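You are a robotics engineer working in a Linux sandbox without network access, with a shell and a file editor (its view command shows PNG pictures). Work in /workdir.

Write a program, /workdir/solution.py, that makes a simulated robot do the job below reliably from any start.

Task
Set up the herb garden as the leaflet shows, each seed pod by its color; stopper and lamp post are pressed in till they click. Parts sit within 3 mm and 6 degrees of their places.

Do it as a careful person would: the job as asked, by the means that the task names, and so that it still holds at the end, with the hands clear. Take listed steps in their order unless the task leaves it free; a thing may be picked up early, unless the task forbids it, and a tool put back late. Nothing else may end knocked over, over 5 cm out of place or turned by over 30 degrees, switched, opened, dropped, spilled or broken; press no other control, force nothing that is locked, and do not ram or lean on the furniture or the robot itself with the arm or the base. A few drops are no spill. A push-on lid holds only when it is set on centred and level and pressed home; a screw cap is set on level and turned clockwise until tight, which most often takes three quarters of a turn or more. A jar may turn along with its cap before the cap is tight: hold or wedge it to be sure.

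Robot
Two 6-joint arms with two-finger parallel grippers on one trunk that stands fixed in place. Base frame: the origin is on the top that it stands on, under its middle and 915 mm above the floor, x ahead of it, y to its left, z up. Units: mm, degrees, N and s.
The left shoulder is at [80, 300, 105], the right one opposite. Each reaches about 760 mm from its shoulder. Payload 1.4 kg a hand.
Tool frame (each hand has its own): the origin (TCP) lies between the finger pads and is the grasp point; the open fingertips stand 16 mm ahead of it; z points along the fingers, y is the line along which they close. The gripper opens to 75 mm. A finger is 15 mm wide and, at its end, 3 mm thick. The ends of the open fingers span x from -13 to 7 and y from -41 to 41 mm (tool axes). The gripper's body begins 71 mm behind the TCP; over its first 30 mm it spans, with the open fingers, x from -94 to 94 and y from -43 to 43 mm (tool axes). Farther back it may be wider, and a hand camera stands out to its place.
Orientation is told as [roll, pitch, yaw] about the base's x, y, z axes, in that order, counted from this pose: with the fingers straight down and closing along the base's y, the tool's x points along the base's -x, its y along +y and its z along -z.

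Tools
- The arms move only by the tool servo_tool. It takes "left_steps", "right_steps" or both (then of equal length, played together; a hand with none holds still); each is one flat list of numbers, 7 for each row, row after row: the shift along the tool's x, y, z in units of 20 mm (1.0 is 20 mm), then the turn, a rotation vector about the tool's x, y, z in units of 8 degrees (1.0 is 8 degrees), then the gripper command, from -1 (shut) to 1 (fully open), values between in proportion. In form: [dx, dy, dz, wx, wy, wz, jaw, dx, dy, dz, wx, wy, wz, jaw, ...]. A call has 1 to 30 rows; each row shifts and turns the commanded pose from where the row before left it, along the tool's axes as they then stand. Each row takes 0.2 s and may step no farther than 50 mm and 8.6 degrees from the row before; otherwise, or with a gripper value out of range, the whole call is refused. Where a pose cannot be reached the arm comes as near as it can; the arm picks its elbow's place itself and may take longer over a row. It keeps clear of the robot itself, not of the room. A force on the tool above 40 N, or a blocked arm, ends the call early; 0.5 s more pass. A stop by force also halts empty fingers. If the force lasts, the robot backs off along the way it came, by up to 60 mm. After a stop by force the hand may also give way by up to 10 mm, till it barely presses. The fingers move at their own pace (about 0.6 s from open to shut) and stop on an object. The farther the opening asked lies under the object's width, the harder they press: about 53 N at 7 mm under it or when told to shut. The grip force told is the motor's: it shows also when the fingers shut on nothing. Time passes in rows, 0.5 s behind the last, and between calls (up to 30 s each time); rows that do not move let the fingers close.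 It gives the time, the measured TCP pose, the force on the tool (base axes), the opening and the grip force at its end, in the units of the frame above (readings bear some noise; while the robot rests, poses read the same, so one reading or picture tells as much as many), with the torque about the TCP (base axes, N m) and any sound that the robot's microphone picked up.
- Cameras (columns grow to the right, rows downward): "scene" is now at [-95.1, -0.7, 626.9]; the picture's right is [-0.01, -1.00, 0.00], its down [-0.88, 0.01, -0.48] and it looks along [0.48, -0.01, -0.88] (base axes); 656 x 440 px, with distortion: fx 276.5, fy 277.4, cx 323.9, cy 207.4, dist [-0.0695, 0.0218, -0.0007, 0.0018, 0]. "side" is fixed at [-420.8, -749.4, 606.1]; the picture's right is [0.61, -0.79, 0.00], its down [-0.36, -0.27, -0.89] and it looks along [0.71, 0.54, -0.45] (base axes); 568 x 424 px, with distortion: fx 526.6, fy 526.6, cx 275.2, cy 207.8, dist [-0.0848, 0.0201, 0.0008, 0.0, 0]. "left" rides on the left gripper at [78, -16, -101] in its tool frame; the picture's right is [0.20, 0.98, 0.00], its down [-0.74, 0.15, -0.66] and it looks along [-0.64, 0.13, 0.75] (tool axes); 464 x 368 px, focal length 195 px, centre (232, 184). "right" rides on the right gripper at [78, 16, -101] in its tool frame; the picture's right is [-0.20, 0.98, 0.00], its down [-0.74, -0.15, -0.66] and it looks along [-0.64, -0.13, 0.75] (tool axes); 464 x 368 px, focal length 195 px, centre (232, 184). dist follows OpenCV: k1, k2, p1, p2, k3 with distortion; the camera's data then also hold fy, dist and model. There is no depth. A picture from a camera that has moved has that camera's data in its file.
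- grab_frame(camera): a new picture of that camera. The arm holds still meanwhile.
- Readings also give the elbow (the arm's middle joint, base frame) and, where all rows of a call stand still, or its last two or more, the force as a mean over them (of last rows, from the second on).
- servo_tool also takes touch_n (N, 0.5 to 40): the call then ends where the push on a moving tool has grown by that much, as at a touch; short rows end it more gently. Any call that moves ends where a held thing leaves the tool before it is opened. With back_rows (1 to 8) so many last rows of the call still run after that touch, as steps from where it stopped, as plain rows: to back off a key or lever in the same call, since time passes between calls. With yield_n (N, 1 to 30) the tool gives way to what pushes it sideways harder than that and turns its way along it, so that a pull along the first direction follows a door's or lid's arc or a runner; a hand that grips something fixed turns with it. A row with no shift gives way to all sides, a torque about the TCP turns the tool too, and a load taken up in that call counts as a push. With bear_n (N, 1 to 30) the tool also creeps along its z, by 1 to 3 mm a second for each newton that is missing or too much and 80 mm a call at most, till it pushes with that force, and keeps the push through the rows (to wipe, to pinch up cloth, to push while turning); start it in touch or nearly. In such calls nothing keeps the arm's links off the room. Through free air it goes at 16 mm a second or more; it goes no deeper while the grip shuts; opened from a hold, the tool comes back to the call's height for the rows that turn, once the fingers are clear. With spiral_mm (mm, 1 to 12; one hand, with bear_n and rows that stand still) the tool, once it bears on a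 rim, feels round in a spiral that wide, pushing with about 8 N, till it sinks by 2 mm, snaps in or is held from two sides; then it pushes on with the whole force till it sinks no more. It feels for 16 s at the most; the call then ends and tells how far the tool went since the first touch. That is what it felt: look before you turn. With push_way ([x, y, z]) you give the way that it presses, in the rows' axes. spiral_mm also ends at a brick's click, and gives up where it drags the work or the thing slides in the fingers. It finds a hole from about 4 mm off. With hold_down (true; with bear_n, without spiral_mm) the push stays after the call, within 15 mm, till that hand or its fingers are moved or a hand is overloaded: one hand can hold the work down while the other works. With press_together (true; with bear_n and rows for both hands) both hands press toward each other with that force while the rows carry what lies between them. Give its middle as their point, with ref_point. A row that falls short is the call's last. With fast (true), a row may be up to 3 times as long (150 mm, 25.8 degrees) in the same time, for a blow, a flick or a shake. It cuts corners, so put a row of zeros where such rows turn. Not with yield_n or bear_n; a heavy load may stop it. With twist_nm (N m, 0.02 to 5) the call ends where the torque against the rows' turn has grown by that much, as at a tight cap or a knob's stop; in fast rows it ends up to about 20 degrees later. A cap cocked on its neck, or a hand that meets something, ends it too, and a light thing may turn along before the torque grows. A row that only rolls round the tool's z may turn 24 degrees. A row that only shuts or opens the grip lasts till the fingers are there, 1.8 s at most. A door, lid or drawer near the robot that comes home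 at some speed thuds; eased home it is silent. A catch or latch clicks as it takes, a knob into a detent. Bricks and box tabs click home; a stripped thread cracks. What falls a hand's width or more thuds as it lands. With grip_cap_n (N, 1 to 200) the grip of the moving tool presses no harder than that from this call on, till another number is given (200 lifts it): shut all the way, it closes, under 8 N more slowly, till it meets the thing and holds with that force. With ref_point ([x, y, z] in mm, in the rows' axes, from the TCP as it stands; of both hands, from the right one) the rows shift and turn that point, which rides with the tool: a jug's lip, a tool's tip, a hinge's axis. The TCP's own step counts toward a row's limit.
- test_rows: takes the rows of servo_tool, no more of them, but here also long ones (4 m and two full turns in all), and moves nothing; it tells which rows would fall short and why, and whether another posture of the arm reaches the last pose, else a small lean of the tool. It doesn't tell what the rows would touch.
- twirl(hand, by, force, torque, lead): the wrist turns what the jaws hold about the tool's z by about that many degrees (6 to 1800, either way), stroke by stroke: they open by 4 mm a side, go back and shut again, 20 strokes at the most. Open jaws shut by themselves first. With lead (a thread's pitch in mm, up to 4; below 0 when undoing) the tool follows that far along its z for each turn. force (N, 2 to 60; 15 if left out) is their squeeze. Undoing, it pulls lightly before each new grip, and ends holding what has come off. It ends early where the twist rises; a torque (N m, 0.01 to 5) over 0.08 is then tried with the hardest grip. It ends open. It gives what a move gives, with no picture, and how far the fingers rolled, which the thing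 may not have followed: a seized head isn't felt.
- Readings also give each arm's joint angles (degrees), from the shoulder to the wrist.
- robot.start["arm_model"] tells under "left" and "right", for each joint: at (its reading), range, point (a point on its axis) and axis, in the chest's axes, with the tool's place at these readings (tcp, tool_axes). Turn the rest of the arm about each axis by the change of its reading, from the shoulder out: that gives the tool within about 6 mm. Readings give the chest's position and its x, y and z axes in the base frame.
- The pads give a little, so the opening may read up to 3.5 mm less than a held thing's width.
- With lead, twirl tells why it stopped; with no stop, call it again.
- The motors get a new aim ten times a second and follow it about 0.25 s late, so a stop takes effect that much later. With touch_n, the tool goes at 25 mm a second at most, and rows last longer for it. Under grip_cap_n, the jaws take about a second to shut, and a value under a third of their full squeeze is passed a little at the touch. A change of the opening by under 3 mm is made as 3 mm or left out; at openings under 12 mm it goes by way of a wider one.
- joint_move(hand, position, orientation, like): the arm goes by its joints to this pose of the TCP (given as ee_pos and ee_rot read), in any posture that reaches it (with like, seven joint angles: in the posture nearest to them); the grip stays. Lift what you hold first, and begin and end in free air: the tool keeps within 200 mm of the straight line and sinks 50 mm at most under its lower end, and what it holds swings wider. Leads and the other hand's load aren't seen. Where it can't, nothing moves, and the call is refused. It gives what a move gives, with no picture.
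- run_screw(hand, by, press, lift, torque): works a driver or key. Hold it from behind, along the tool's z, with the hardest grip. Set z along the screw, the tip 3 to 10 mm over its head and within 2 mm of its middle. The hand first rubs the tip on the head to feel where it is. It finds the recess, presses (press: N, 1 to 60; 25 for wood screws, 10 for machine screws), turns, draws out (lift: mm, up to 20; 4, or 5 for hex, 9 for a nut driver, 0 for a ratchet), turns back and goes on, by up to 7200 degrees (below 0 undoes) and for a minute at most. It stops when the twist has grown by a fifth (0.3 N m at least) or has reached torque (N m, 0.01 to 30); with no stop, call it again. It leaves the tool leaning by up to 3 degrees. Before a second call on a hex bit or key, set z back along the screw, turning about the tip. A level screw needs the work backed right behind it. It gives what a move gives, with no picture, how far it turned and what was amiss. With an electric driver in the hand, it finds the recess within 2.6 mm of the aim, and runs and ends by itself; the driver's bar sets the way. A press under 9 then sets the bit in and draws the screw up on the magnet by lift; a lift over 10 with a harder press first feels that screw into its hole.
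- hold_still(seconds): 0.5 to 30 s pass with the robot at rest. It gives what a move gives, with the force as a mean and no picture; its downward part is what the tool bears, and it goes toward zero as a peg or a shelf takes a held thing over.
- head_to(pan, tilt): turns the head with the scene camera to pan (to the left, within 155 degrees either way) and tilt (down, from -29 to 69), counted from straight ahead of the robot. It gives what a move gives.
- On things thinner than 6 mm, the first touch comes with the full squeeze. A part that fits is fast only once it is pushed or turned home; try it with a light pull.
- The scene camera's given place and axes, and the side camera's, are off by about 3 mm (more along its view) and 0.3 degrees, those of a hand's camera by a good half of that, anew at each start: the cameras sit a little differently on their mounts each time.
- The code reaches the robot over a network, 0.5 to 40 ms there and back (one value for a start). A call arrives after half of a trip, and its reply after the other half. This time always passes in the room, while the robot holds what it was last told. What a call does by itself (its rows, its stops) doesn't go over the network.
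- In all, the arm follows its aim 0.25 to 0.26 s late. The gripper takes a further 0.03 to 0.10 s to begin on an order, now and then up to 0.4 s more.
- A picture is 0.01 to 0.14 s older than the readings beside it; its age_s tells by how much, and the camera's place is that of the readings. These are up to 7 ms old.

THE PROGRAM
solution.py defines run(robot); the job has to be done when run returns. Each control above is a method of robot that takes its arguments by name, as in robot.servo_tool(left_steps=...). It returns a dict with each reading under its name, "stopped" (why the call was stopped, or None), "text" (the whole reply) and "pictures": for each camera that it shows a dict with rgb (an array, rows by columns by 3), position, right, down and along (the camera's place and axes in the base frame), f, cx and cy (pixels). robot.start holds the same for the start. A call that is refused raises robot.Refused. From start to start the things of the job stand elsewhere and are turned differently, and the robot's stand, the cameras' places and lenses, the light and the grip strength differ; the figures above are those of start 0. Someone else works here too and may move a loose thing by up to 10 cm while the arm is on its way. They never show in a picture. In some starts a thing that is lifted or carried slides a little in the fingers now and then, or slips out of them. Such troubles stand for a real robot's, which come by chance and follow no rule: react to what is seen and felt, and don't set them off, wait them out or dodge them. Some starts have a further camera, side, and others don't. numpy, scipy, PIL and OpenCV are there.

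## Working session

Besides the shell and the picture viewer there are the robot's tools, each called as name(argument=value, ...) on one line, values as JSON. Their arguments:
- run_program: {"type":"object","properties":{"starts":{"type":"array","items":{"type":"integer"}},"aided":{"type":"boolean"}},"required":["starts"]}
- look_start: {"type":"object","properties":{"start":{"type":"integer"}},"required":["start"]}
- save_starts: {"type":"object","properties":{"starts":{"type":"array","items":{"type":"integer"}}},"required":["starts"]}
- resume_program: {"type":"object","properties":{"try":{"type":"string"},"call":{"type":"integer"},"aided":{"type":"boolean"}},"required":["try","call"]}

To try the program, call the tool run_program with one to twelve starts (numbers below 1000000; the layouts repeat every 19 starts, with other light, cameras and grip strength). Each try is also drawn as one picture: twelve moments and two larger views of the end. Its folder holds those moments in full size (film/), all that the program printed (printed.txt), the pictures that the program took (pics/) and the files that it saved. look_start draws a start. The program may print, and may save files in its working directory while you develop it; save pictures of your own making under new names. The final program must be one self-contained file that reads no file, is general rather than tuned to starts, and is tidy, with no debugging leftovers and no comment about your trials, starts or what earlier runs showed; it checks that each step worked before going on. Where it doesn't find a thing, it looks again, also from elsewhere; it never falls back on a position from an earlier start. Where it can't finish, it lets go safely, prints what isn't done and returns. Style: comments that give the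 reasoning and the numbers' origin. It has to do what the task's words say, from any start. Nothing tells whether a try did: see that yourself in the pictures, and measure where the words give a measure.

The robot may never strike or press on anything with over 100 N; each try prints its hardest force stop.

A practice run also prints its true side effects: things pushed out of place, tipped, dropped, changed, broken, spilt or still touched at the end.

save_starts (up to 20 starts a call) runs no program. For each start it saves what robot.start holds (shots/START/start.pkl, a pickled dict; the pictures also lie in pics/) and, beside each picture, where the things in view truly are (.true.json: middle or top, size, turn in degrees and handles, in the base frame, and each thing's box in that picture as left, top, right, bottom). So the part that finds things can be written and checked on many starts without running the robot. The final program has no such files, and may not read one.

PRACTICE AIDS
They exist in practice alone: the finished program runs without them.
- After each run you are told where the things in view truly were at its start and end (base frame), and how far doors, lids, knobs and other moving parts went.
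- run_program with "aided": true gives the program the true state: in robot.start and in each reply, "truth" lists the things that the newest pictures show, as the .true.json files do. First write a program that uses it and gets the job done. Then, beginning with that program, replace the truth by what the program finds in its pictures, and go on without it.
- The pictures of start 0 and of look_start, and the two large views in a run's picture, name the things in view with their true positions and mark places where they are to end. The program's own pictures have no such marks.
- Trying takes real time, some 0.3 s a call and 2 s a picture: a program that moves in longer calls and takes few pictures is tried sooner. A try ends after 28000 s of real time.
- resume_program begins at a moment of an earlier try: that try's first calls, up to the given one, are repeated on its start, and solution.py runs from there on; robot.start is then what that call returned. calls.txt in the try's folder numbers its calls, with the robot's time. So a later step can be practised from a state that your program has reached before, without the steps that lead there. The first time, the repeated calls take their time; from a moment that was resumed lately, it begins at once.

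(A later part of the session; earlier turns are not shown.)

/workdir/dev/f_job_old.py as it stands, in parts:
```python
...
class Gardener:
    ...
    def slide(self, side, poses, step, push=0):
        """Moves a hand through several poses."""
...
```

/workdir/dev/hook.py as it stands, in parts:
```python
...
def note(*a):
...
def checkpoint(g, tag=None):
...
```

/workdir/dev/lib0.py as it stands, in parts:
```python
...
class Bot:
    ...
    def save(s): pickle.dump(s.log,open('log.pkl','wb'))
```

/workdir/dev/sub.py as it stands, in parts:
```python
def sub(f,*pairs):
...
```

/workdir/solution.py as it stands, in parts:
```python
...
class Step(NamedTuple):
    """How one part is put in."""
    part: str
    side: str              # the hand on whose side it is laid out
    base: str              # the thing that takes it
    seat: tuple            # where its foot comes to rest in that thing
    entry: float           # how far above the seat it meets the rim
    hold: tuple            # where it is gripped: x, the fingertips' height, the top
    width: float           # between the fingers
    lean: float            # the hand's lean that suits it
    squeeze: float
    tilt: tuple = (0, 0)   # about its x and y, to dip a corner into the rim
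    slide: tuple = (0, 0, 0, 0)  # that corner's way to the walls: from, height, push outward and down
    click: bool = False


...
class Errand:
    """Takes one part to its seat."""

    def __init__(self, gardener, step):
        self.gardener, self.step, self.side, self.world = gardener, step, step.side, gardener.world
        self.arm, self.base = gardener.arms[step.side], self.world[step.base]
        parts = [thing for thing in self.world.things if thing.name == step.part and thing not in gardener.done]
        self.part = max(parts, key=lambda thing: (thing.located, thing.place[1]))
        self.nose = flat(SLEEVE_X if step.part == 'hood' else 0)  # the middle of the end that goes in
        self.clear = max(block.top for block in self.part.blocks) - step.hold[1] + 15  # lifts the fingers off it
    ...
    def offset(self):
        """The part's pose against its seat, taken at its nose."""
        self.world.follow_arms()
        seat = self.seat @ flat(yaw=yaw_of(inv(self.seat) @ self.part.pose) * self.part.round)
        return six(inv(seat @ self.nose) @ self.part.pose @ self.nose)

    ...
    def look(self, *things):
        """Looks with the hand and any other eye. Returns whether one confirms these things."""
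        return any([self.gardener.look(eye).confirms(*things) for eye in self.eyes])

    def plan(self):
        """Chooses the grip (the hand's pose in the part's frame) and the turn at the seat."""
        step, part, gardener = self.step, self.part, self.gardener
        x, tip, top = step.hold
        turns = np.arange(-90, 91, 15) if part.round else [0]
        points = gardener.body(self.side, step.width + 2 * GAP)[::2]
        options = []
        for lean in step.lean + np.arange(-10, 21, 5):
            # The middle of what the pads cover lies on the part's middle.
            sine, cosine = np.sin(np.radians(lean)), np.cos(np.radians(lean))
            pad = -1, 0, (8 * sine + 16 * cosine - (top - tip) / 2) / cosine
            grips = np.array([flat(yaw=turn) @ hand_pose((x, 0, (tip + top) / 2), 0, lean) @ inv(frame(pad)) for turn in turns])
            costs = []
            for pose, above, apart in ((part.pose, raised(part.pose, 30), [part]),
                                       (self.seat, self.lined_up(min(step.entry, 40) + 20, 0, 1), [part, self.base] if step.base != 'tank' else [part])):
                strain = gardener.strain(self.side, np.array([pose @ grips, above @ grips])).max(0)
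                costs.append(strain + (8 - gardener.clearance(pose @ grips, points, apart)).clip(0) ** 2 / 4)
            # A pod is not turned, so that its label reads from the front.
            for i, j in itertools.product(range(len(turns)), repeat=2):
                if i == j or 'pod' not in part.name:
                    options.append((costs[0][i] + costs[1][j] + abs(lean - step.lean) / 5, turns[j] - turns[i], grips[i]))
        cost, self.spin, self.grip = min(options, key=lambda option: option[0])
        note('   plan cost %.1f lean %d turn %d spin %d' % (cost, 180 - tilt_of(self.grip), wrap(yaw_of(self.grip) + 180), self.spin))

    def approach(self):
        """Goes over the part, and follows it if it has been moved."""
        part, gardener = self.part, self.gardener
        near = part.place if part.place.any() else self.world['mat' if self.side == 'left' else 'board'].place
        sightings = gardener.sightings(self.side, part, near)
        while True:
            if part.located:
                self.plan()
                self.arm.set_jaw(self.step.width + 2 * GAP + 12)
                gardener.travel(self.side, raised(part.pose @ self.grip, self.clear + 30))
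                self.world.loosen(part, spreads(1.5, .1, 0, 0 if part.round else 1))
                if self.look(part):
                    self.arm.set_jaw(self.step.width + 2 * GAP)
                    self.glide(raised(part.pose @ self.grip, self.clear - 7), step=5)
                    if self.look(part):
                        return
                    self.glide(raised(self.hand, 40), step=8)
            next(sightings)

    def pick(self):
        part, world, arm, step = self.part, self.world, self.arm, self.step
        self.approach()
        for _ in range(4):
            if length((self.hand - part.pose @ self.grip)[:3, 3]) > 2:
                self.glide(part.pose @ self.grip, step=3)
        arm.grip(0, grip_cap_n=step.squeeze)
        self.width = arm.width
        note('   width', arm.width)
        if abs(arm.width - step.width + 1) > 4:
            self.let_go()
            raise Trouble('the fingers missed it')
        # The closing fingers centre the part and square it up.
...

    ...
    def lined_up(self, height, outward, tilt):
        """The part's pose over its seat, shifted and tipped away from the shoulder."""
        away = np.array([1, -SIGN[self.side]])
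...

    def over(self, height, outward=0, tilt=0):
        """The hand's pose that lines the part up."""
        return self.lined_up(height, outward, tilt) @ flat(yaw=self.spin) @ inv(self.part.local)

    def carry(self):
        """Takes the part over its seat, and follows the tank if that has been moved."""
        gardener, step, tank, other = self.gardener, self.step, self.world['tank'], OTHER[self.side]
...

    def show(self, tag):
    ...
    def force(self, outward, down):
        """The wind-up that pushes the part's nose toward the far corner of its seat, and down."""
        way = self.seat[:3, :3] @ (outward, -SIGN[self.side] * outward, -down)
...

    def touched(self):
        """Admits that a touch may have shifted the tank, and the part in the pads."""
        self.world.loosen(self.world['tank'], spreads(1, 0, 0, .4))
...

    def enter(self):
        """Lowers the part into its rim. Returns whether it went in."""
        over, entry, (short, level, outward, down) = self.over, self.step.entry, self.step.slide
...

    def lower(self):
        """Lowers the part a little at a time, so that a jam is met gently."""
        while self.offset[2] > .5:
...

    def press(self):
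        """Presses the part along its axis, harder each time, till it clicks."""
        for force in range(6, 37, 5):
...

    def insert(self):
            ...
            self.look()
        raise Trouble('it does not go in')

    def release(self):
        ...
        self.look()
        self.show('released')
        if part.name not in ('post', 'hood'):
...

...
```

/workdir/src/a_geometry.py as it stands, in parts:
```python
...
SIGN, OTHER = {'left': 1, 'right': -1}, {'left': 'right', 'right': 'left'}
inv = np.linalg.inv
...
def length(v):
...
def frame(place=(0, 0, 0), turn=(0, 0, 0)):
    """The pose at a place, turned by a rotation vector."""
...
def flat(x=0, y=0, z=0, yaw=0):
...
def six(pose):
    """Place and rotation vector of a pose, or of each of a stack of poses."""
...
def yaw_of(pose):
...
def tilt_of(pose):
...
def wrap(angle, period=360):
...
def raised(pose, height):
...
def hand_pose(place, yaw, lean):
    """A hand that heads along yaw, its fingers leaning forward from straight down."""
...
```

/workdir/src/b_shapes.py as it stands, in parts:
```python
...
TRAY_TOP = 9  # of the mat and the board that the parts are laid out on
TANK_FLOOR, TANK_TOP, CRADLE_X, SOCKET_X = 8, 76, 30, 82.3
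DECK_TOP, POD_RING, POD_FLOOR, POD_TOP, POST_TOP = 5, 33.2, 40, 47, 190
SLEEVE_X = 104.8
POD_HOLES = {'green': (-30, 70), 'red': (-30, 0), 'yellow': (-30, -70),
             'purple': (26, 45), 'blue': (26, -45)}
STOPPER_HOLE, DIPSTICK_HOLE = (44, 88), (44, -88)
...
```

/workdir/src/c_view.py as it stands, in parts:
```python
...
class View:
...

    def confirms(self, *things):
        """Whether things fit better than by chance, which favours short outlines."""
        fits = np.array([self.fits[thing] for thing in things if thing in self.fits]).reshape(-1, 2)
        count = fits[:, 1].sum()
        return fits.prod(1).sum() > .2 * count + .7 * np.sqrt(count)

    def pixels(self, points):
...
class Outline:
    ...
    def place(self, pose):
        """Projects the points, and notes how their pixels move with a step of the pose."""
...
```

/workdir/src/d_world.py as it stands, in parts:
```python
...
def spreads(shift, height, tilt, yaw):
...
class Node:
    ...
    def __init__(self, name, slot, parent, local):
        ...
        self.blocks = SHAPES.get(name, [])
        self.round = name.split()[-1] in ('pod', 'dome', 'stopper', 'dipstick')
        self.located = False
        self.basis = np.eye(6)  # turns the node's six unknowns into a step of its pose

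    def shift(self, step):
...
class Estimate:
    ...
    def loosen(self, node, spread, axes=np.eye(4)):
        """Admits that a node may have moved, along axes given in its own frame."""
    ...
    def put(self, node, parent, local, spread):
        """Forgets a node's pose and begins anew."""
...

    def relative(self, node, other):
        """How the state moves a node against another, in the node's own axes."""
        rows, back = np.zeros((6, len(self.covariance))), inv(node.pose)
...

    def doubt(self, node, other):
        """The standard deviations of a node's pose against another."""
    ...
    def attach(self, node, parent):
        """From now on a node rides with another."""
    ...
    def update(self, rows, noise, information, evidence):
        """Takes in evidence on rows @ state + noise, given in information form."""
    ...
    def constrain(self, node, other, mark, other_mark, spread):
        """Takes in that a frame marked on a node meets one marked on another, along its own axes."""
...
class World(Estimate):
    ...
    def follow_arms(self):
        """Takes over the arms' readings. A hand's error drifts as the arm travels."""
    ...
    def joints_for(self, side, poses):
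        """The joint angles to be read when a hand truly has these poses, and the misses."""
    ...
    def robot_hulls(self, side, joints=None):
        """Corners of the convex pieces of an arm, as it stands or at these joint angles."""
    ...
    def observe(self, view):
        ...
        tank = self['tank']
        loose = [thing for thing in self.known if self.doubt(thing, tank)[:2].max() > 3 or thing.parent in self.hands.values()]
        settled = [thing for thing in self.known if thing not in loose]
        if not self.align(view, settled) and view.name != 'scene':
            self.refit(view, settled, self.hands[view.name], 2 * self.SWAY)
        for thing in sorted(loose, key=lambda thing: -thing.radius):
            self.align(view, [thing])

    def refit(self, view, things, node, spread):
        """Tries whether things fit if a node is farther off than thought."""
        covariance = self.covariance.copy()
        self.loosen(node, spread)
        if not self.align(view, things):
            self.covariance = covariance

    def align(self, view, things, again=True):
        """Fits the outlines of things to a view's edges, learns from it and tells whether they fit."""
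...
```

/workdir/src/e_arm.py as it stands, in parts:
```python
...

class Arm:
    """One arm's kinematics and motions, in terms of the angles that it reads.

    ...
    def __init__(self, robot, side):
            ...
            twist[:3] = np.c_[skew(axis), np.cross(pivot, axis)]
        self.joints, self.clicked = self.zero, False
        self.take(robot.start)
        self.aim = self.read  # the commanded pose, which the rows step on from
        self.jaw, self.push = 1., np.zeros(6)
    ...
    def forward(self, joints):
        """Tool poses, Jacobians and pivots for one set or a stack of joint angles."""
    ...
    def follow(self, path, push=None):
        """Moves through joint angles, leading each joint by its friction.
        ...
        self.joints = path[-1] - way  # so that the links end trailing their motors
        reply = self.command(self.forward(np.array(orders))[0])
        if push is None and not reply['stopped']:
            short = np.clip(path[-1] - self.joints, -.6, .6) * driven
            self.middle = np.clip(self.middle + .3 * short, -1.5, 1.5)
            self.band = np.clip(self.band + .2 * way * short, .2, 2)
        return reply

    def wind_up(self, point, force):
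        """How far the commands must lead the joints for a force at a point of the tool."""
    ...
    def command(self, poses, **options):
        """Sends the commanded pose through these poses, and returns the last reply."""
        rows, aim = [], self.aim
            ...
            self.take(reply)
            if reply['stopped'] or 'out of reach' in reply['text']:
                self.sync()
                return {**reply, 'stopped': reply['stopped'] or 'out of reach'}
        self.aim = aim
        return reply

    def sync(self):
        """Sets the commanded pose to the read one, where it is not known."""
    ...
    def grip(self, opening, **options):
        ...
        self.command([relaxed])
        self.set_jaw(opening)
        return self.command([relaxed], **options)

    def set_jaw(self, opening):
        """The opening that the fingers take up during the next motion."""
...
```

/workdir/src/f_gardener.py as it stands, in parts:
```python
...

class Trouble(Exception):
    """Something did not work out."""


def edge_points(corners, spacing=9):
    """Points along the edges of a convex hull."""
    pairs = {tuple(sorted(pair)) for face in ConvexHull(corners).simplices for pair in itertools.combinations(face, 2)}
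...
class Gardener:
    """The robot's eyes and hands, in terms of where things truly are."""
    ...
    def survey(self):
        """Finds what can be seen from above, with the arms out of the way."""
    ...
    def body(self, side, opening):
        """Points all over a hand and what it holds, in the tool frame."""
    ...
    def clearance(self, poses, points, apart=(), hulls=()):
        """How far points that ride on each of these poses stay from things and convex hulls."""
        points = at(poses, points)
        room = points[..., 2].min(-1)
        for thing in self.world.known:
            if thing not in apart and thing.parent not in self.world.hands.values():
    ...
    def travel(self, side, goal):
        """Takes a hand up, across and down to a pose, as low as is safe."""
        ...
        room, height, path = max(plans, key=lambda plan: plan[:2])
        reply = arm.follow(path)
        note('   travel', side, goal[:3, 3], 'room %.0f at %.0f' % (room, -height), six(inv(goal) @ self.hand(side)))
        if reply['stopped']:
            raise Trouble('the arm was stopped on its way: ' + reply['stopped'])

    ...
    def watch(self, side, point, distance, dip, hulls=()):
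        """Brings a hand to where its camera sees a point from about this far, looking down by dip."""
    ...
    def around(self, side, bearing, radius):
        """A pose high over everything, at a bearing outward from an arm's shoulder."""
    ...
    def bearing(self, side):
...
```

```bash
cd /workdir/dev; python - <<'EOF'
from sub import sub
sub('src/d_world.py',
"""        self.located = False
        self.basis""","""        self.located = False
        self.slack = None  # spreads and axes of a shift that may have happened unseen
        self.basis""",
"""    def relative(self, node, other):
""","""    def save(self):
        return self.covariance.copy(), [dict(vars(node)) for node in self.nodes]

    def restore(self, saved):
        self.covariance = saved[0].copy()
        for node, state in zip(self.nodes, saved[1]):
            vars(node).update(state)

    def relative(self, node, other):
""",
"""        loose = [thing for thing in self.known if self.doubt(thing, tank)[:2].max() > 3 or thing.parent in self.hands.values()]
        settled = [thing for thing in self.known if thing not in loose]
        if not self.align(view, settled) and view.name != 'scene':
            self.refit(view, settled, self.hands[view.name], 2 * self.SWAY)
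        for thing in sorted(loose, key=lambda thing: -thing.radius):
            self.align(view, [thing])

    def refit(self, view, things, node, spread):
        \"\"\"Tries whether things fit if a node is farther off than thought.\"\"\"
        covariance = self.covariance.copy()
        self.loosen(node, spread)
        if not self.align(view, things):
            self.covariance = covariance
""","""        loose = [thing for thing in self.known if thing.slack or self.doubt(thing, tank)[:2].max() > 3]
        settled = [thing for thing in self.known if thing not in loose]
        self.weigh(view, settled, self.hands.get(view.name, view.camera), (2 * self.SWAY, np.eye(4)))
        for thing in sorted(loose, key=lambda thing: -thing.radius):
            self.weigh(view, [thing], thing, thing.slack)

    def weigh(self, view, things, node, slack):
        \"\"\"Fits things, and lets a node be farther off than thought if they then fit clearly better.\"\"\"
        before = self.save()
        self.align(view, things)
        score, fits, plain = view.score(*things), dict(view.fits), self.save()
        if slack and any(thing in fits for thing in things):
            self.restore(before)
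            self.loosen(node, *slack)
            if not self.align(view, things) or view.score(*things) < score + .06:
                self.restore(plain)
                view.fits = fits
            note('      weigh', node.name, '%.2f -> %.2f' % (score, view.score(*things))) if view.fits is not fits else 0
""")
sub('src/c_view.py',
"""    def confirms(self, *things):
        \"\"\"Whether things fit better than by chance, which favours short outlines.\"\"\"
        fits = np.array([self.fits[thing] for thing in things if thing in self.fits]).reshape(-1, 2)
        count = fits[:, 1].sum()
        return fits.prod(1).sum() > .2 * count + .7 * np.sqrt(count)
""","""    def score(self, *things):
        \"\"\"By how much things fit better than by chance, which favours short outlines.\"\"\"
        fits = np.array([self.fits[thing] for thing in things if thing in self.fits]).reshape(-1, 2)
        count = max(fits[:, 1].sum(), 1)
        return fits.prod(1).sum() / count - .2 - .7 / np.sqrt(count)

    def confirms(self, *things):
        return self.score(*things) > 0
""")
sub('src/e_arm.py',
"""class Arm:
""","""class Trouble(Exception):
    \"\"\"Something did not work out.\"\"\"


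class Arm:
""",
"self.joints, self.clicked = self.zero, False\n","self.joints, self.clicked = self.zero, False\n        self.holding = 0  # the width of what the fingers hold\n",
"""            if reply['stopped'] or 'out of reach' in reply['text']:
                self.sync()
                return {**reply, 'stopped': reply['stopped'] or 'out of reach'}
        self.aim = aim
        return reply
""","""            self.aim, stopped = aim, reply['stopped'] or 'out of reach' in reply['text']
            if stopped:
                self.sync()
                break
        if self.holding and self.width < self.holding - 5:
            self.holding = 0
            raise Trouble('it slipped out of the fingers')
        return not stopped
""",
"""        reply = self.command(self.forward(np.array(orders))[0])
        if push is None and not reply['stopped']:""","""        arrived = self.command(self.forward(np.array(orders))[0])
        if push is None and arrived:""",
"""            self.band = np.clip(self.band + .2 * way * short, .2, 2)
        return reply""","""            self.band = np.clip(self.band + .2 * way * short, .2, 2)
        return arrived""",
"through these poses, and returns the last reply.","through these poses. Returns whether nothing stopped it.",
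"""        self.set_jaw(opening)
        return self.command([relaxed], **options)""","""        self.set_jaw(opening)
        self.holding = 0
        self.command([relaxed], **options)""")
sub('src/f_gardener.py',
"""class Trouble(Exception):
    \"\"\"Something did not work out.\"\"\"


""","",
"room = points[..., 2].min(-1)\n","room = points[..., 2].min(-1) - TRAY_TOP\n",
"""        reply = arm.follow(path)
""","""        arrived = arm.follow(path)
""",
"""        if reply['stopped']:
            raise Trouble('the arm was stopped on its way: ' + reply['stopped'])""","""        if not arrived:
            raise Trouble('the arm was stopped on its way')""")
EOF
cat > ../src/g_job.py <<'EOF'


# ------------------------------------------------------------------- the job

class Step(NamedTuple):
    """How one part is put in."""
    part: str
    side: str              # the hand on whose side it is laid out
    base: str              # the thing that takes it
    seat: tuple            # where its foot comes to rest in that thing
    entry: float           # how far above the seat it meets the rim
    hold: tuple            # where it is gripped: x, y, the fingertips' height, the top
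    width: float           # between the fingers
    lean: float            # the hand's lean that suits it
    squeeze: float
    tilt: tuple = (0, 0)   # about its x and y, to dip a corner into the rim
    slide: tuple = (0, 0, 0, 0)  # that corner's way to the walls: from, height, push outward and down
    gap: float = 6         # between a finger and the part, before and after the grip
    click: bool = False


BACK_FIRST = 'purple', 'blue', 'green', 'red', 'yellow'
STEPS = [
    Step('pump', 'left', 'tank', (CRADLE_X, 0, TANK_FLOOR), 6.3, (-2, 0, 16, 33.6), 39.5, 22, 40, (-3, -3.5), (3, 0, -1, 2)),
    Step('deck', 'left', 'tank', (0, 0, 66.7), 9.3, (9, 0, 7, 23), 11, 15, 50, (2, 3.2), (-3, 4, 1.3, 0)),
    Step('dipstick', 'left', 'deck', (*DIPSTICK_HOLE, DECK_TOP - 50), 50, (0, 0, 54, 66), 16, 10, 30),
    Step('stopper', 'left', 'deck', (*STOPPER_HOLE, DECK_TOP - 6.3), 6.3, (0, 0, 14, 23), 16, 12, 50, click=True),
    *(Step(colour + ' pod', 'right', 'deck', (*POD_HOLES[colour], DECK_TOP - POD_RING), POD_RING,
           (0, 0, 36, POD_TOP), 38, 18, 15) for colour in BACK_FIRST),
    *(Step('dome', 'right', colour + ' pod', (0, 0, POD_FLOOR), POD_TOP - POD_FLOOR, (0, 0, 9, 20), 30, 18, 8)
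      for colour in BACK_FIRST),
    Step('post', 'left', 'tank', (SOCKET_X, 0, 35), 40.5, (0, 0, 112, 140), 24, 30, 50, (-5, -9), (3, 0, -1, 2), 14, True),
    Step('hood', 'right', 'post', (-SLEEVE_X, 0, POST_TOP - 30), 30, (48, 0, 14, 26.3), 30, 42, 50, (-4, -8), (-3, 0, .8, 1.5), 14)]


class Errand:
    """Takes one part to its seat."""

    def __init__(self, gardener, step):
        self.gardener, self.step, self.side, self.world = gardener, step, step.side, gardener.world
        self.arm, self.base = gardener.arms[step.side], self.world[step.base]
        parts = [thing for thing in self.world.things if thing.name == step.part and thing not in gardener.done]
        self.part = max(parts, key=lambda thing: (thing.located, thing.place[1]))
        self.nose = flat(SLEEVE_X if step.part == 'hood' else 0)  # the middle of the end that goes in
        self.clear = max(block.top for block in self.part.blocks) - step.hold[2] + 15  # lifts the fingers off it
        self.opening = step.width + 2 * step.gap
        self.eyes = [self.side]
        self.grip = self.spin = self.home = None

    @property
    def hand(self):
        return self.gardener.hand(self.side)

    @property
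    def seat(self):
        return self.base.pose @ flat(*self.step.seat)

    @property
    def offset(self):
        """The part's pose against its seat, taken at its nose."""
        self.world.follow_arms()
        seat = self.seat @ flat(yaw=yaw_of(inv(self.seat) @ self.part.pose) * self.part.round)
        return six(inv(seat @ self.nose) @ self.part.pose @ self.nose)

    def glide(self, *goals, step, push=None):
        self.gardener.glide(self.side, goals, step, push)

    def look(self, *things):
        """Looks with the hand and any other eye. Returns whether one confirms these things."""
        return any([self.gardener.look(eye).confirms(*things) for eye in self.eyes])

    def plan(self):
        """Chooses the grip (the hand's pose in the part's frame) and the turn at the seat."""
        step, part, gardener = self.step, self.part, self.gardener
        x, y, tip, top = step.hold
        turns = np.arange(-90, 91, 15) if part.round else [0]
        points = gardener.body(self.side, self.opening)[::2]
        options = []
        for lean in step.lean + np.arange(-9, 19, 3):
            # The middle of what the pads cover lies on the part's middle.
            sine, cosine = np.sin(np.radians(lean)), np.cos(np.radians(lean))
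            pad = -1, 0, (8 * sine + 16 * cosine - (top - tip) / 2) / cosine
            grips = np.array([flat(yaw=turn) @ hand_pose((x, y, (tip + top) / 2), 0, lean) @ inv(frame(pad)) for turn in turns])
            costs = []
            for pose, above, apart in ((part.pose, raised(part.pose, 30), [part]),
                                       (self.seat, self.lined_up(min(step.entry, 40) + 10, 0, 0), [part, self.base] if step.base != 'tank' else [part])):
                strain = gardener.strain(self.side, np.array([pose @ grips, above @ grips])).max(0)
                costs.append(strain + (7 - gardener.clearance(pose @ grips, points, apart)).clip(0) ** 2 / 2)
            # A pod is not turned, so that its label reads from the front.
            for i, j in itertools.product(range(len(turns)), repeat=2):
                if i == j or 'pod' not in part.name:
                    options.append((costs[0][i] + costs[1][j] + abs(lean - step.lean) / 5, turns[j] - turns[i], grips[i]))
        cost, self.spin, self.grip = min(options, key=lambda option: option[0])
        note('   plan cost %.1f lean %d turn %d spin %d' % (cost, 180 - tilt_of(self.grip), wrap(yaw_of(self.grip) + 180), self.spin))

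    def approach(self):
        """Goes over the part, and follows it if it has been moved."""
        part, gardener = self.part, self.gardener
        near = part.place if part.place.any() else self.world['mat' if self.side == 'left' else 'board'].place
        sightings = gardener.sightings(self.side, part, near)
        part.slack = spreads(6, .1, 0, 0 if part.round else 5), np.eye(4)
        while True:
            if part.located:
                self.plan()
                self.arm.set_jaw(self.opening + 12)
                gardener.travel(self.side, raised(part.pose @ self.grip, min(self.clear + 30, 100)))
                self.world.loosen(part, spreads(1.5, .1, 0, 0 if part.round else 1))
                if self.look(part):
                    self.arm.set_jaw(self.opening)
                    self.glide(raised(part.pose @ self.grip, min(self.clear - 7, 30)), step=5)
                    if self.look(part):
                        return
                    self.glide(raised(self.hand, self.clear + 15), step=8)
            next(sightings)

    def grasp(self):
        part, world, arm, step = self.part, self.world, self.arm, self.step
        self.approach()
        for _ in range(4):
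            if length((self.hand - part.pose @ self.grip)[:3, 3]) > 2:
                self.glide(part.pose @ self.grip, step=3)
        arm.grip(0, grip_cap_n=step.squeeze)
        note('   width', arm.width)
        if abs(arm.width - step.width + 1) > 4:
            raise Trouble('the fingers missed it')
        # The closing fingers centre the part and square it up.
        world.loosen(part, np.array([.4, 2, .1, .3, .3, 0 if part.round else 2]), inv(part.pose) @ flat(*part.place, yaw_of(self.hand)))
        grip = flat(yaw=(yaw_of(inv(part.pose) @ self.hand) - yaw_of(self.grip)) * part.round) @ self.grip
        world.constrain(part, world.hands[self.side], grip, np.eye(4), np.array([1e3, .3, 1e3, .4, 1e3, .4]))
        self.look()

    def lift(self):
        part, world, arm = self.part, self.world, self.arm
        self.home, arm.holding = part.pose, arm.width
        world.attach(part, world.hands[self.side])
        # Between flat pads a thing can slide two ways and pivot.
        part.slack = np.array([4, .2, 4, .3, 6, .3]), inv(part.local)
        note('   in hand', six(inv(part.local) @ inv(self.grip)))
        self.glide(raised(self.hand, 40), step=4)
        world.loosen(part, spreads(.15, .15, .2, .1))
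        self.look()

    def let_go(self):
        self.arm.grip(self.opening)
        self.glide(raised(self.hand, self.clear), step=4)

    def lined_up(self, height, outward, tilt):
        """The part's pose over its seat, shifted and tipped away from the shoulder."""
        away = np.array([1, -SIGN[self.side]])
        aside = frame((*outward * away, height), (*tilt * np.array(self.step.tilt) * (-away[1], away[0]), 0))
        return self.seat @ self.nose @ aside @ inv(self.nose)

    def over(self, height, outward=0, tilt=0):
        """The hand's pose that lines the part up."""
        return self.lined_up(height, outward, tilt) @ flat(yaw=self.spin) @ inv(self.part.local)

    def carry(self):
        """Takes the part over its seat, and follows the tank if that has been moved."""
        gardener, step, tank, other = self.gardener, self.step, self.world['tank'], OTHER[self.side]
        sightings = gardener.sightings(self.side, tank, tank.place)
        while True:
            hover = self.over(max(step.entry + 25, TANK_TOP + 20 - self.seat[2, 3]), step.slide[0], 1)
            if step.part in ('post', 'hood'):
                # The holding hand cannot see these fits, so the other one comes to look.
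                hulls = [hull for pose in (hover, self.over(0)) for hull in
                         self.world.robot_hulls(self.side, self.world.joints_for(self.side, pose)[0])]
                gardener.watch(other, raised(self.seat @ self.nose, step.entry)[:3, 3], 160, 30 if step.part == 'post' else 0, hulls)
                self.eyes = [self.side, other]
            gardener.travel(self.side, hover)
            self.world.loosen(tank, spreads(1, 0, 0, .3))
            if self.look(*(thing for thing in self.world.known if tank in thing.lineage)):
                self.show('hover')
                return
            next(sightings)

    def force(self, outward, down):
        """The wind-up that pushes the part's nose toward the far corner of its seat, and down."""
        way = self.seat[:3, :3] @ (outward, -SIGN[self.side] * outward, -down)
        return self.arm.wind_up((self.part.local @ self.nose)[:3, 3], way)

    def touched(self):
        """Admits that a touch may have shifted the tank, and the part in the pads."""
        self.world.loosen(self.world['tank'], spreads(1, 0, 0, .4))
        self.world.loosen(self.part, np.array([.2, 0, .2, .3, 1.5, .3]), inv(self.part.local))

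    def enter(self):
        """Lowers the part into its rim. Returns whether it went in."""
        over, entry, (short, level, outward, down) = self.over, self.step.entry, self.step.slide
        depth = min(entry, 14) if any(self.step.tilt) else 6
        self.glide(over(entry + level + 10, short, 1), step=3)
        self.look()
        self.show('seen')
        if any(self.step.tilt):
            self.glide(over(entry + level, short, 1), step=1.5, push=0)
            self.show('touch')
            self.glide(over(entry + level - .5, short, 1), step=.2, push=self.force(0, down))
            self.show('down')
            self.glide(over(entry + level - 1, 0, 1), step=.6, push=self.force(outward, down))
            self.show('slid')
            self.glide(over(entry - 2), over(entry - 4), step=1, push=self.force(outward, down))
            self.show('righted')
            if length(self.offset[:2]) > 15:
                return False
        self.glide(over(entry - depth), step=1.5, push=0)
        self.touched()
        self.show('sunk')
        if depth < 14:
            self.look()
        self.show('IN' if self.offset[2] < entry - depth / 2 else 'BLOCKED')
        if self.offset[2] > entry - depth / 2:
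            return False
        self.world.constrain(self.part, self.base, self.nose, inv(self.base.pose) @ self.seat @ self.nose, spreads(1.5, 1e3, 1e3, 1e3))
        return True

    def lower(self):
        """Lowers the part a little at a time, so that a jam is met gently."""
        while self.offset[2] > .5:
            goal = max(self.offset[2] - 10, -2)
            self.glide(self.over(goal), step=2, push=0)
            self.show('down')
            if goal < 0 or self.offset[2] > goal + 5:
                break

    def press(self):
        """Presses the part along its axis, harder each time, till it clicks."""
        for force in range(6, 37, 5):
            if not self.arm.clicked and length(self.offset[:2]) < 10:
                self.glide(self.hand, step=1, push=self.force(0, force))
                self.show('pressed')
        self.glide(self.hand, step=1, push=0)
        return self.arm.clicked

    def back_out(self):
        self.glide(raised(self.hand, max(self.step.entry + 14 - self.offset[2], 0)), step=3, push=0)
        self.touched()
        self.look()

    def insert(self):
        self.arm.clicked = False
        for _ in range(4):
            if self.enter():
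                self.lower()
                pressed = not self.step.click or self.press()
                self.look()
                self.show('seated')
                if pressed and self.offset[2] < SEATED:
                    return
            self.back_out()
        raise Trouble('it does not go in')

    def release(self):
        part, world = self.part, self.world
        world.attach(part, self.base)
        self.let_go()
        world.loosen(part, spreads(1, 1.5, 1, 0 if part.round else 1))
        part.slack = spreads(3, 3, 4, 0 if part.round else 3), np.eye(4)
        self.look()
        self.show('released')
        part.slack = None
        if part.name not in ('post', 'hood'):
            world.put(part, self.base, flat(*self.step.seat), spreads(.5, .3, .2, 0 if part.round else .4))

    def make_room(self):
        gardener, other = self.gardener, OTHER[self.side]
        if gardener.bearing(other) < -8:
            gardener.travel(other, gardener.around(other, 0, 230))
        if gardener.bearing(self.side) > 90:
            gardener.travel(self.side, gardener.around(self.side, 60, 260))

    def run(self):
        self.make_room()
        self.grasp()
        self.lift()
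        self.carry()
        self.insert()
        self.release()
        self.gardener.done.append(self.part)

    def abandon(self):
        """Frees the hand. What it still holds is set down where it came from."""
        part, world = self.part, self.world
        if self.arm.holding:
            self.gardener.travel(self.side, raised(self.home, 35) @ inv(part.local))
            self.look()
            self.glide(self.home @ inv(part.local), step=2)
        if part.parent is world.hands[self.side]:
            world.put(part, None, flat(*part.place[:2], TRAY_TOP, yaw_of(part.pose)), spreads(3, .3, .1, 0 if part.round else 3))
            part.located = bool(self.arm.holding)
        part.slack = None
        self.let_go()


class Turning(Errand):
    """Turns the empty tank on the counter by its left wall, so that both wrists can work high above it."""

    def __init__(self, gardener, turn):
        super().__init__(gardener, Step('tank', 'left', 'tank', (0, 0, 0, turn), 0, (0, 113.5, 54, TANK_TOP), 3, 18, 50, gap=14))

    def run(self):
        self.make_room()
        self.grasp()
        tank, grip = self.part.pose, inv(self.part.pose) @ self.hand
        self.glide(*(tank @ flat(yaw=turn) @ grip for turn in np.linspace(0, self.step.seat[3], 6)[1:]), step=3)
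        self.part.located, self.part.slack = False, None
        self.let_go()
        next(self.gardener.sightings(self.side, self.part, tank[:3, 3]))
        self.show('turned')


SEATED = 20


def persist(errand):
    """Makes errands and runs them till one works."""
    for _ in range(3):
        attempt = errand()
        try:
            return attempt.run()
        except Trouble as trouble:
            print('Trouble with the %s: %s' % (attempt.step.part, trouble))
            note('!! TROUBLE', trouble)
            attempt.abandon()
    raise Trouble('three attempts failed')


def work(gardener):
    yaw = yaw_of(gardener.world['tank'].pose)
    if not gardener.done and not 4 < yaw < 15:
        persist(functools.partial(Turning, gardener, np.clip(np.clip(yaw, 8, 11) - yaw, -26, 26)))
    for step in STEPS[len(gardener.done):]:
        checkpoint(gardener)
        note('==', step.part, step.base)
        persist(functools.partial(Errand, gardener, step))


def run(robot):
    gardener = Gardener(robot)
    gardener.survey()
    work(gardener)
EOF
cat > expA.py <<'EOF'

STEPS_ALL = STEPS[:]
_work = work
def work(g):
    STEPS[:] = STEPS[-2:]
    for t in g.world.things:
        if t.name.split()[-1] in ('pod', 'dome'): pass
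    _work(g)
_enter = Errand.enter
def _rep(e):
    for i in range(2):
        ok = _enter(e); e.look(); e.show('CHECK %s' % ok)
        e.back_out()
    return _enter(e)
Errand.enter = _rep
_ins = Errand.insert
def _insert(e):
    Errand.enter = _enter
    for i in range(2):
        ok = _enter(e); e.look(); e.show('CHECK %s' % ok)
        e.back_out()
    _ins(e)
Errand.insert = _insert
EOF
grep -n "truth" hook.py | head; cd ..; python build.py exp=expA
```

```text
30:        s.r = robot; s.start = robot.start; s.Refused = robot.Refused; s.n = 0; s.truth = None
41:            if name == 'grab_frame': s.truth = r.get('truth'); s.tn = s.n
51:    with open('lk/%d.pkl' % n, 'ab') as f: _pickle.dump((camera, REC.last['pictures'][camera], REC.truth), f)
75:    if REC.truth and REC.n == REC.tn:
76:        t = [x for x in REC.truth if e.part.name.split()[-1] in x['name']]
1617 lines
```

```bash
cd /workdir/dev; cat > expA.py <<'EOF'

STEPS[:] = STEPS[:2] + STEPS[-2:-1]
_ins = Errand.insert
def _insert(e):
    for i in range(2 * (e.step.part in ('post', 'hood'))):
        ok = e.enter(); e.look(); e.show('CHECK %s' % ok)
        e.back_out()
    _ins(e)
Errand.insert = _insert
EOF
cd ..; python build.py exp=expA
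```

```text
1603 lines
```

run_program(starts=[5,9,13,14], aided=true)

```text
start 5: the program ran to its end; ended at 92 s after 46 calls; force stops 0; side effects: none; picture: runs/027_start5/film.png
truly, at the start (base frame, mm): herb garden tank middle [307.0, 27.0, 38.0], turned -109.0 degrees; water pump middle [378.0, 258.0, 32.0], turned -88.0 degrees; pod deck middle [260.0, 354.0, 21.0], turned -88.0 degrees; basil seed pod middle [238.0, -413.0, 33.0], turned -91.0 degrees; clear dome middle [304.0, -295.0, 23.0], turned -91.0 degrees; chili seed pod middle [236.0, -533.0, 33.0], turned -91.0 degrees; clear dome middle [303.0, -355.0, 23.0], turned -91.0 degrees; dill seed pod middle [241.0, -293.0, 33.0], turned -91.0 degrees; clear dome middle [301.0, -415.0, 23.0], turned -91.0 degrees; thyme seed pod middle [240.0, -353.0, 33.0], turned -91.0 degrees; clear dome middle [300.0, -475.0, 23.0], turned -91.0 degrees; mint seed pod middle [237.0, -473.0, 33.0], turned -91.0 degrees; clear dome middle [299.0, -534.0, 23.0], turned -91.0 degrees; orange dipstick middle [373.0, 398.0, 42.0], turned -88.0 degrees; grow lamp hood middle [409.0, -417.0, 26.0], turned -91.0 degrees; teal filler stopper middle [375.0, 333.0, 21.0], turned -88.0 degrees
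truly, at the end (base frame, mm): herb garden tank middle [315.0, -67.0, 38.0], turned -110.0 degrees; water pump middle [378.0, 258.0, 32.0], turned -88.0 degrees; pod deck middle [260.0, 354.0, 21.0], turned -88.0 degrees; basil seed pod middle [238.0, -413.0, 33.0], turned -91.0 degrees; clear dome middle [304.0, -295.0, 23.0], turned -91.0 degrees; chili seed pod middle [236.0, -533.0, 33.0], turned -91.0 degrees; clear dome middle [303.0, -355.0, 23.0], turned -91.0 degrees; dill seed pod middle [241.0, -293.0, 33.0], turned -91.0 degrees; clear dome middle [301.0, -415.0, 23.0], turned -91.0 degrees; thyme seed pod middle [240.0, -353.0, 33.0], turned -91.0 degrees; clear dome middle [300.0, -475.0, 23.0], turned -91.0 degrees; mint seed pod middle [237.0, -473.0, 33.0], turned -91.0 degrees; clear dome middle [299.0, -534.0, 23.0], turned -91.0 degrees; orange dipstick middle [373.0, 398.0, 42.0], turned -88.0 degrees; grow lamp hood middle [409.0, -417.0, 26.0], turned -91.0 degrees; teal filler stopper middle [375.0, 333.0, 21.0], turned -88.0 degrees
Trouble with the tank: the fingers missed it
Trouble with the tank: the fingers missed it
Trouble with the tank: the fingers missed it
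n
    work(gardener)
    ~~~~^^^^^^^^^^
  File "solution.py", line 1502, in work
    persist(functools.partial(Turning, gardener, np.clip(np.clip(yaw, 8, 11) - yaw, -26, 26)))
    ~~~~~~~^^^^^^^^^^^^^^^^^^^^^^^^^^^^^^^^^^^^^^^^^^^^^^^^^^^^^^^^^^^^^^^^^^^^^^^^^^^^^^^^^^^
  File "solution.py", line 1496, in persist
    raise Trouble('three attempts failed')
<run_path>.Trouble: three attempts failed

calls 46 real 114 cpu 11

start 9: the program ran to its end; ended at 91 s after 45 calls; force stops 0; side effects: none; picture: runs/027_start9/film.png
truly, at the start (base frame, mm): herb garden tank middle [288.0, 17.0, 38.0], turned -55.0 degrees; water pump middle [360.0, 246.0, 32.0], turned -94.0 degrees; pod deck middle [254.0, 354.0, 21.0], turned -94.0 degrees; basil seed pod middle [258.0, -419.0, 33.0], turned -87.0 degrees; clear dome middle [314.0, -296.0, 23.0], turned -87.0 degrees; chili seed pod middle [265.0, -539.0, 33.0], turned -87.0 degrees; clear dome middle [318.0, -356.0, 23.0], turned -87.0 degrees; dill seed pod middle [251.0, -299.0, 33.0], turned -87.0 degrees; clear dome middle [321.0, -415.0, 23.0], turned -87.0 degrees; thyme seed pod middle [255.0, -359.0, 33.0], turned -87.0 degrees; clear dome middle [324.0, -475.0, 23.0], turned -87.0 degrees; mint seed pod middle [262.0, -479.0, 33.0], turned -87.0 degrees; clear dome middle [328.0, -535.0, 23.0], turned -87.0 degrees; orange dipstick middle [371.0, 385.0, 42.0], turned -94.0 degrees; grow lamp hood middle [428.0, -409.0, 26.0], turned -87.0 degrees; teal filler stopper middle [366.0, 321.0, 21.0], turned -94.0 degrees
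truly, at the end (base frame, mm): herb garden tank middle [287.0, 19.0, 38.0], turned -55.0 degrees; water pump middle [360.0, 246.0, 32.0], turned -94.0 degrees; pod deck middle [254.0, 354.0, 21.0], turned -94.0 degrees; basil seed pod middle [258.0, -419.0, 33.0], turned -87.0 degrees; clear dome middle [314.0, -296.0, 23.0], turned -87.0 degrees; chili seed pod middle [265.0, -539.0, 33.0], turned -87.0 degrees; clear dome middle [318.0, -356.0, 23.0], turned -87.0 degrees; dill seed pod middle [251.0, -299.0, 33.0], turned -87.0 degrees; clear dome middle [321.0, -415.0, 23.0], turned -87.0 degrees; thyme seed pod middle [255.0, -359.0, 33.0], turned -87.0 degrees; clear dome middle [324.0, -475.0, 23.0], turned -87.0 degrees; mint seed pod middle [262.0, -479.0, 33.0], turned -87.0 degrees; clear dome middle [328.0, -535.0, 23.0], turned -87.0 degrees; orange dipstick middle [371.0, 385.0, 42.0], turned -94.0 degrees; grow lamp hood middle [428.0, -409.0, 26.0], turned -87.0 degrees; teal filler stopper middle [366.0, 321.0, 21.0], turned -94.0 degrees
Trouble with the tank: the fingers missed it
Trouble with the tank: the fingers missed it
Trouble with the tank: the fingers missed it
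n
    work(gardener)
    ~~~~^^^^^^^^^^
  File "solution.py", line 1502, in work
    persist(functools.partial(Turning, gardener, np.clip(np.clip(yaw, 8, 11) - yaw, -26, 26)))
    ~~~~~~~^^^^^^^^^^^^^^^^^^^^^^^^^^^^^^^^^^^^^^^^^^^^^^^^^^^^^^^^^^^^^^^^^^^^^^^^^^^^^^^^^^^
  File "solution.py", line 1496, in persist
    raise Trouble('three attempts failed')
<run_path>.Trouble: three attempts failed

calls 45 real 110 cpu 8

start 13: the program ran to its end; ended at 89 s after 43 calls; force stops 0; side effects: none; picture: runs/027_start13/film.png
truly, at the start (base frame, mm): herb garden tank middle [258.0, 47.0, 38.0], turned -95.0 degrees; water pump middle [373.0, 260.0, 32.0], turned -95.0 degrees; pod deck middle [268.0, 368.0, 21.0], turned -95.0 degrees; basil seed pod middle [263.0, -414.0, 33.0], turned -93.0 degrees; clear dome middle [333.0, -298.0, 23.0], turned -93.0 degrees; chili seed pod middle [256.0, -534.0, 33.0], turned -93.0 degrees; clear dome middle [329.0, -358.0, 23.0], turned -93.0 degrees; dill seed pod middle [270.0, -294.0, 33.0], turned -93.0 degrees; clear dome middle [325.0, -418.0, 23.0], turned -93.0 degrees; thyme seed pod middle [266.0, -354.0, 33.0], turned -93.0 degrees; clear dome middle [322.0, -478.0, 23.0], turned -93.0 degrees; mint seed pod middle [259.0, -474.0, 33.0], turned -93.0 degrees; clear dome middle [318.0, -538.0, 23.0], turned -93.0 degrees; orange dipstick middle [385.0, 399.0, 42.0], turned -95.0 degrees; grow lamp hood middle [433.0, -424.0, 26.0], turned -93.0 degrees; teal filler stopper middle [379.0, 334.0, 21.0], turned -95.0 degrees
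truly, at the end (base frame, mm): herb garden tank middle [258.0, 51.0, 38.0], turned -95.0 degrees; water pump middle [373.0, 260.0, 32.0], turned -95.0 degrees; pod deck middle [268.0, 368.0, 21.0], turned -95.0 degrees; basil seed pod middle [263.0, -414.0, 33.0], turned -93.0 degrees; clear dome middle [333.0, -298.0, 23.0], turned -93.0 degrees; chili seed pod middle [256.0, -534.0, 33.0], turned -93.0 degrees; clear dome middle [329.0, -358.0, 23.0], turned -93.0 degrees; dill seed pod middle [270.0, -294.0, 33.0], turned -93.0 degrees; clear dome middle [325.0, -418.0, 23.0], turned -93.0 degrees; thyme seed pod middle [266.0, -354.0, 33.0], turned -93.0 degrees; clear dome middle [322.0, -478.0, 23.0], turned -93.0 degrees; mint seed pod middle [259.0, -474.0, 33.0], turned -93.0 degrees; clear dome middle [318.0, -538.0, 23.0], turned -93.0 degrees; orange dipstick middle [385.0, 399.0, 42.0], turned -95.0 degrees; grow lamp hood middle [433.0, -424.0, 26.0], turned -93.0 degrees; teal filler stopper middle [379.0, 334.0, 21.0], turned -95.0 degrees
Trouble with the tank: the fingers missed it
Trouble with the tank: the fingers missed it
Trouble with the tank: the fingers missed it
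n
    work(gardener)
    ~~~~^^^^^^^^^^
  File "solution.py", line 1502, in work
    persist(functools.partial(Turning, gardener, np.clip(np.clip(yaw, 8, 11) - yaw, -26, 26)))
    ~~~~~~~^^^^^^^^^^^^^^^^^^^^^^^^^^^^^^^^^^^^^^^^^^^^^^^^^^^^^^^^^^^^^^^^^^^^^^^^^^^^^^^^^^^
  File "solution.py", line 1496, in persist
    raise Trouble('three attempts failed')
<run_path>.Trouble: three attempts failed

calls 43 real 109 cpu 8

start 14: the program ran to its end; ended at 434 s after 196 calls; force stops 0; side effects: none; picture: runs/027_start14/film.png
truly, at the start (base frame, mm): herb garden tank middle [319.0, 39.0, 38.0], turned -77.0 degrees; water pump middle [319.0, 255.0, 32.0], turned -108.0 degrees; pod deck middle [241.0, 385.0, 21.0], turned -108.0 degrees; basil seed pod middle [238.0, -434.0, 33.0], turned -88.0 degrees; clear dome middle [296.0, -312.0, 23.0], turned -88.0 degrees; chili seed pod middle [242.0, -554.0, 33.0], turned -88.0 degrees; clear dome middle [298.0, -372.0, 23.0], turned -88.0 degrees; dill seed pod middle [233.0, -314.0, 33.0], turned -88.0 degrees; clear dome middle [301.0, -432.0, 23.0], turned -88.0 degrees; thyme seed pod middle [235.0, -374.0, 33.0], turned -88.0 degrees; clear dome middle [303.0, -492.0, 23.0], turned -88.0 degrees; mint seed pod middle [240.0, -494.0, 33.0], turned -88.0 degrees; clear dome middle [305.0, -551.0, 23.0], turned -88.0 degrees; orange dipstick middle [361.0, 388.0, 42.0], turned -108.0 degrees; grow lamp hood middle [408.0, -427.0, 26.0], turned -88.0 degrees; teal filler stopper middle [342.0, 327.0, 21.0], turned -108.0 degrees
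truly, at the end (base frame, mm): herb garden tank middle [318.0, 39.0, 38.0], turned -77.0 degrees; water pump middle [335.0, 43.0, 31.0], turned -77.0 degrees; pod deck middle [306.0, 36.0, 78.0], turned -77.0 degrees; basil seed pod middle [238.0, -434.0, 33.0], turned -88.0 degrees; clear dome middle [296.0, -312.0, 23.0], turned -88.0 degrees; chili seed pod middle [242.0, -554.0, 33.0], turned -88.0 degrees; clear dome middle [298.0, -372.0, 23.0], turned -88.0 degrees; dill seed pod middle [233.0, -314.0, 33.0], turned -88.0 degrees; clear dome middle [301.0, -432.0, 23.0], turned -88.0 degrees; thyme seed pod middle [235.0, -374.0, 33.0], turned -88.0 degrees; clear dome middle [303.0, -492.0, 23.0], turned -88.0 degrees; mint seed pod middle [240.0, -494.0, 33.0], turned -88.0 degrees; clear dome middle [305.0, -551.0, 23.0], turned -88.0 degrees; orange dipstick middle [361.0, 388.0, 42.0], turned -108.0 degrees; grow lamp hood middle [408.0, -427.0, 26.0], turned -88.0 degrees; teal filler stopper middle [342.0, 327.0, 21.0], turned -108.0 degrees
Trouble with the post: it does not go in
Trouble with the post: the post cannot be found
Trouble with the post: the post cannot be found
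n
    else: _run(REC)
          ~~~~^^^^^
  File "solution.py", line 1512, in run
    work(gardener)
    ~~~~^^^^^^^^^^
  File "solution.py", line 1506, in work
    persist(functools.partial(Errand, gardener, step))
    ~~~~~~~^^^^^^^^^^^^^^^^^^^^^^^^^^^^^^^^^^^^^^^^^^^
  File "solution.py", line 1496, in persist
    raise Trouble('three attempts failed')
<run_path>.Trouble: three attempts failed

calls 196 real 650 cpu 74
```

```bash
cd /workdir; cut -c1-150 runs/027_start5/out.txt | head -60; grep -h width runs/027_start{9,13}/out.txt; cat runs/027_start5/printed.txt | head
```

```text
   travel left [360.  299.9 300. ] room 18 at 0 [ 1.4  0.9 -0.7 -0.3  0.3  0.1]
   travel right [ 167.5 -580.2  300. ] room 18 at 0 [ 0.6  0.3 -0.9 -0.2  0.1 -0.4]
   look 9 scene  | all 0.00
   spot tank 0.65 [295.6  30.8   0.    0.    0.  -19.9]
   spot mat 0.73 [294.1 358.4   0.    0.    0.    2.4]
   spot deck 0.84 [257.9 355.4   9.    0.    0.    2.2]
   spot pump 0.74 [373.3 260.3   9.    0.    0.   -1.4]
   look 11 scene  | all 0.59
   spot board 0.84 [ 344.8 -413.9    0.     0.     0.    -0.7]
   travel left [190.  525.1 300. ] room 18 at 0 [ 0.9  1.2 -1.5 -0.5 -0.1 -0.6]
   plan cost 0.8 lean 18 turn 0 spin 0
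   travel left [331.  141.7 138.3] room 18 at 0 [ 1.6  0.3  3.2 -0.3  0.6  0.2]
   look 15 left tank 0.04 | all 0.27
   look 16 left tank 0.02 | all 0.30
   spot tank 0.53 [306.  -68.5   0.    0.    0.  -20.5]
   plan cost 1.0 lean 18 turn 0 spin 0
   travel left [338.9  40.2 138.9] room 18 at 0 [ 0.5  0.8 -1.2 -0.2  0.2  0.1]
   look 18 left  | all 0.67
   glide [ 0.8 -1.9  1.1  0.2  0.1 -0.2] [ 2.6 -4.5  1.8]
   look 20 left  | all 0.63
   glide [ 1.3  0.6 -0.1 -0.1  0.3  0.1] [-0.5 -0.1  2.1]
   width 8.7
!! TROUBLE the fingers missed it
   glide [ 1.9  0.2  3.8 -0.3  0.7  0.1] [ 0.1  0.3 -3. ]
   plan cost 1.0 lean 18 turn 0 spin 0
   travel left [339.3  41.5 139. ] room 18 at 0 [ 1.3  0.4  2.9 -0.2  0.4  0.1]
   look 28 left  | all 0.67
   glide [ 0.2 -3.   1.6  0.2  0.2  0.2] [ 2.7 -4.   2. ]
   look 30 left  | all 0.63
   glide [ 0.4 -1.5  0.   0.1 -0.   0.2] [-0.4 -0.9  2.2]
   width 8.7
!! TROUBLE the fingers missed it
   glide [-0.3 -0.6  2.8 -0.1  0.3  0. ] [-0.1  0.3 -2.8]
   plan cost 1.0 lean 18 turn 0 spin 0
   travel left [339.5  42.7 139.1] room 18 at 0 [-1.8 -1.2  1.7  0.  -0.1  0. ]
   look 38 left  | all 0.67
   glide [ 1.2 -1.7  3.5 -0.2  0.5  0.1] [ 3.1 -5.   1.6]
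   look 40 left  | all 0.65
   glide [-1.  -0.4 -1.1 -0.   0.1 -0. ] [ 2.5 -2.6  1.4]
   width 8.7
!! TROUBLE the fingers missed it
   glide [ 2.2  0.3  4.6 -0.3  0.8  0.1] [ 0.3  0.5 -2.7]
Traceback (most recent call last):
  File "solution.py", line 1580, in run
    else: _run(REC)
          ~~~~^^^^^
  File "solution.py", line 1512, in run
    work(gardener)
    ~~~~^^^^^^^^^^
  File "solution.py", line 1502, in work
    persist(functools.partial(Turning, gardener, np.clip(np.clip(yaw, 8, 11) - yaw, -26, 26)))
    ~~~~~~~^^^^^^^^^^^^^^^^^^^^^^^^^^^^^^^^^^^^^^^^^^^^^^^^^^^^^^^^^^^^^^^^^^^^^^^^^^^^^^^^^^^
  File "solution.py", line 1496, in persist
    raise Trouble('three attempts failed')
<run_path>.Trouble: three attempts failed

   width 8.8
   width 8.8
   width 8.8
   width 8.8
   width 8.8
   width 8.8
Trouble with the tank: the fingers missed it
Trouble with the tank: the fingers missed it
Trouble with the tank: the fingers missed it
n
    work(gardener)
    ~~~~^^^^^^^^^^
  File "solution.py", line 1502, in work
    persist(functools.partial(Turning, gardener, np.clip(np.clip(yaw, 8, 11) - yaw, -26, 26)))
    ~~~~~~~^^^^^^^^^^^^^^^^^^^^^^^^^^^^^^^^^^^^^^^^^^^^^^^^^^^^^^^^^^^^^^^^^^^^^^^^^^^^^^^^^^^
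  File "solution.py", line 1496, in persist
```

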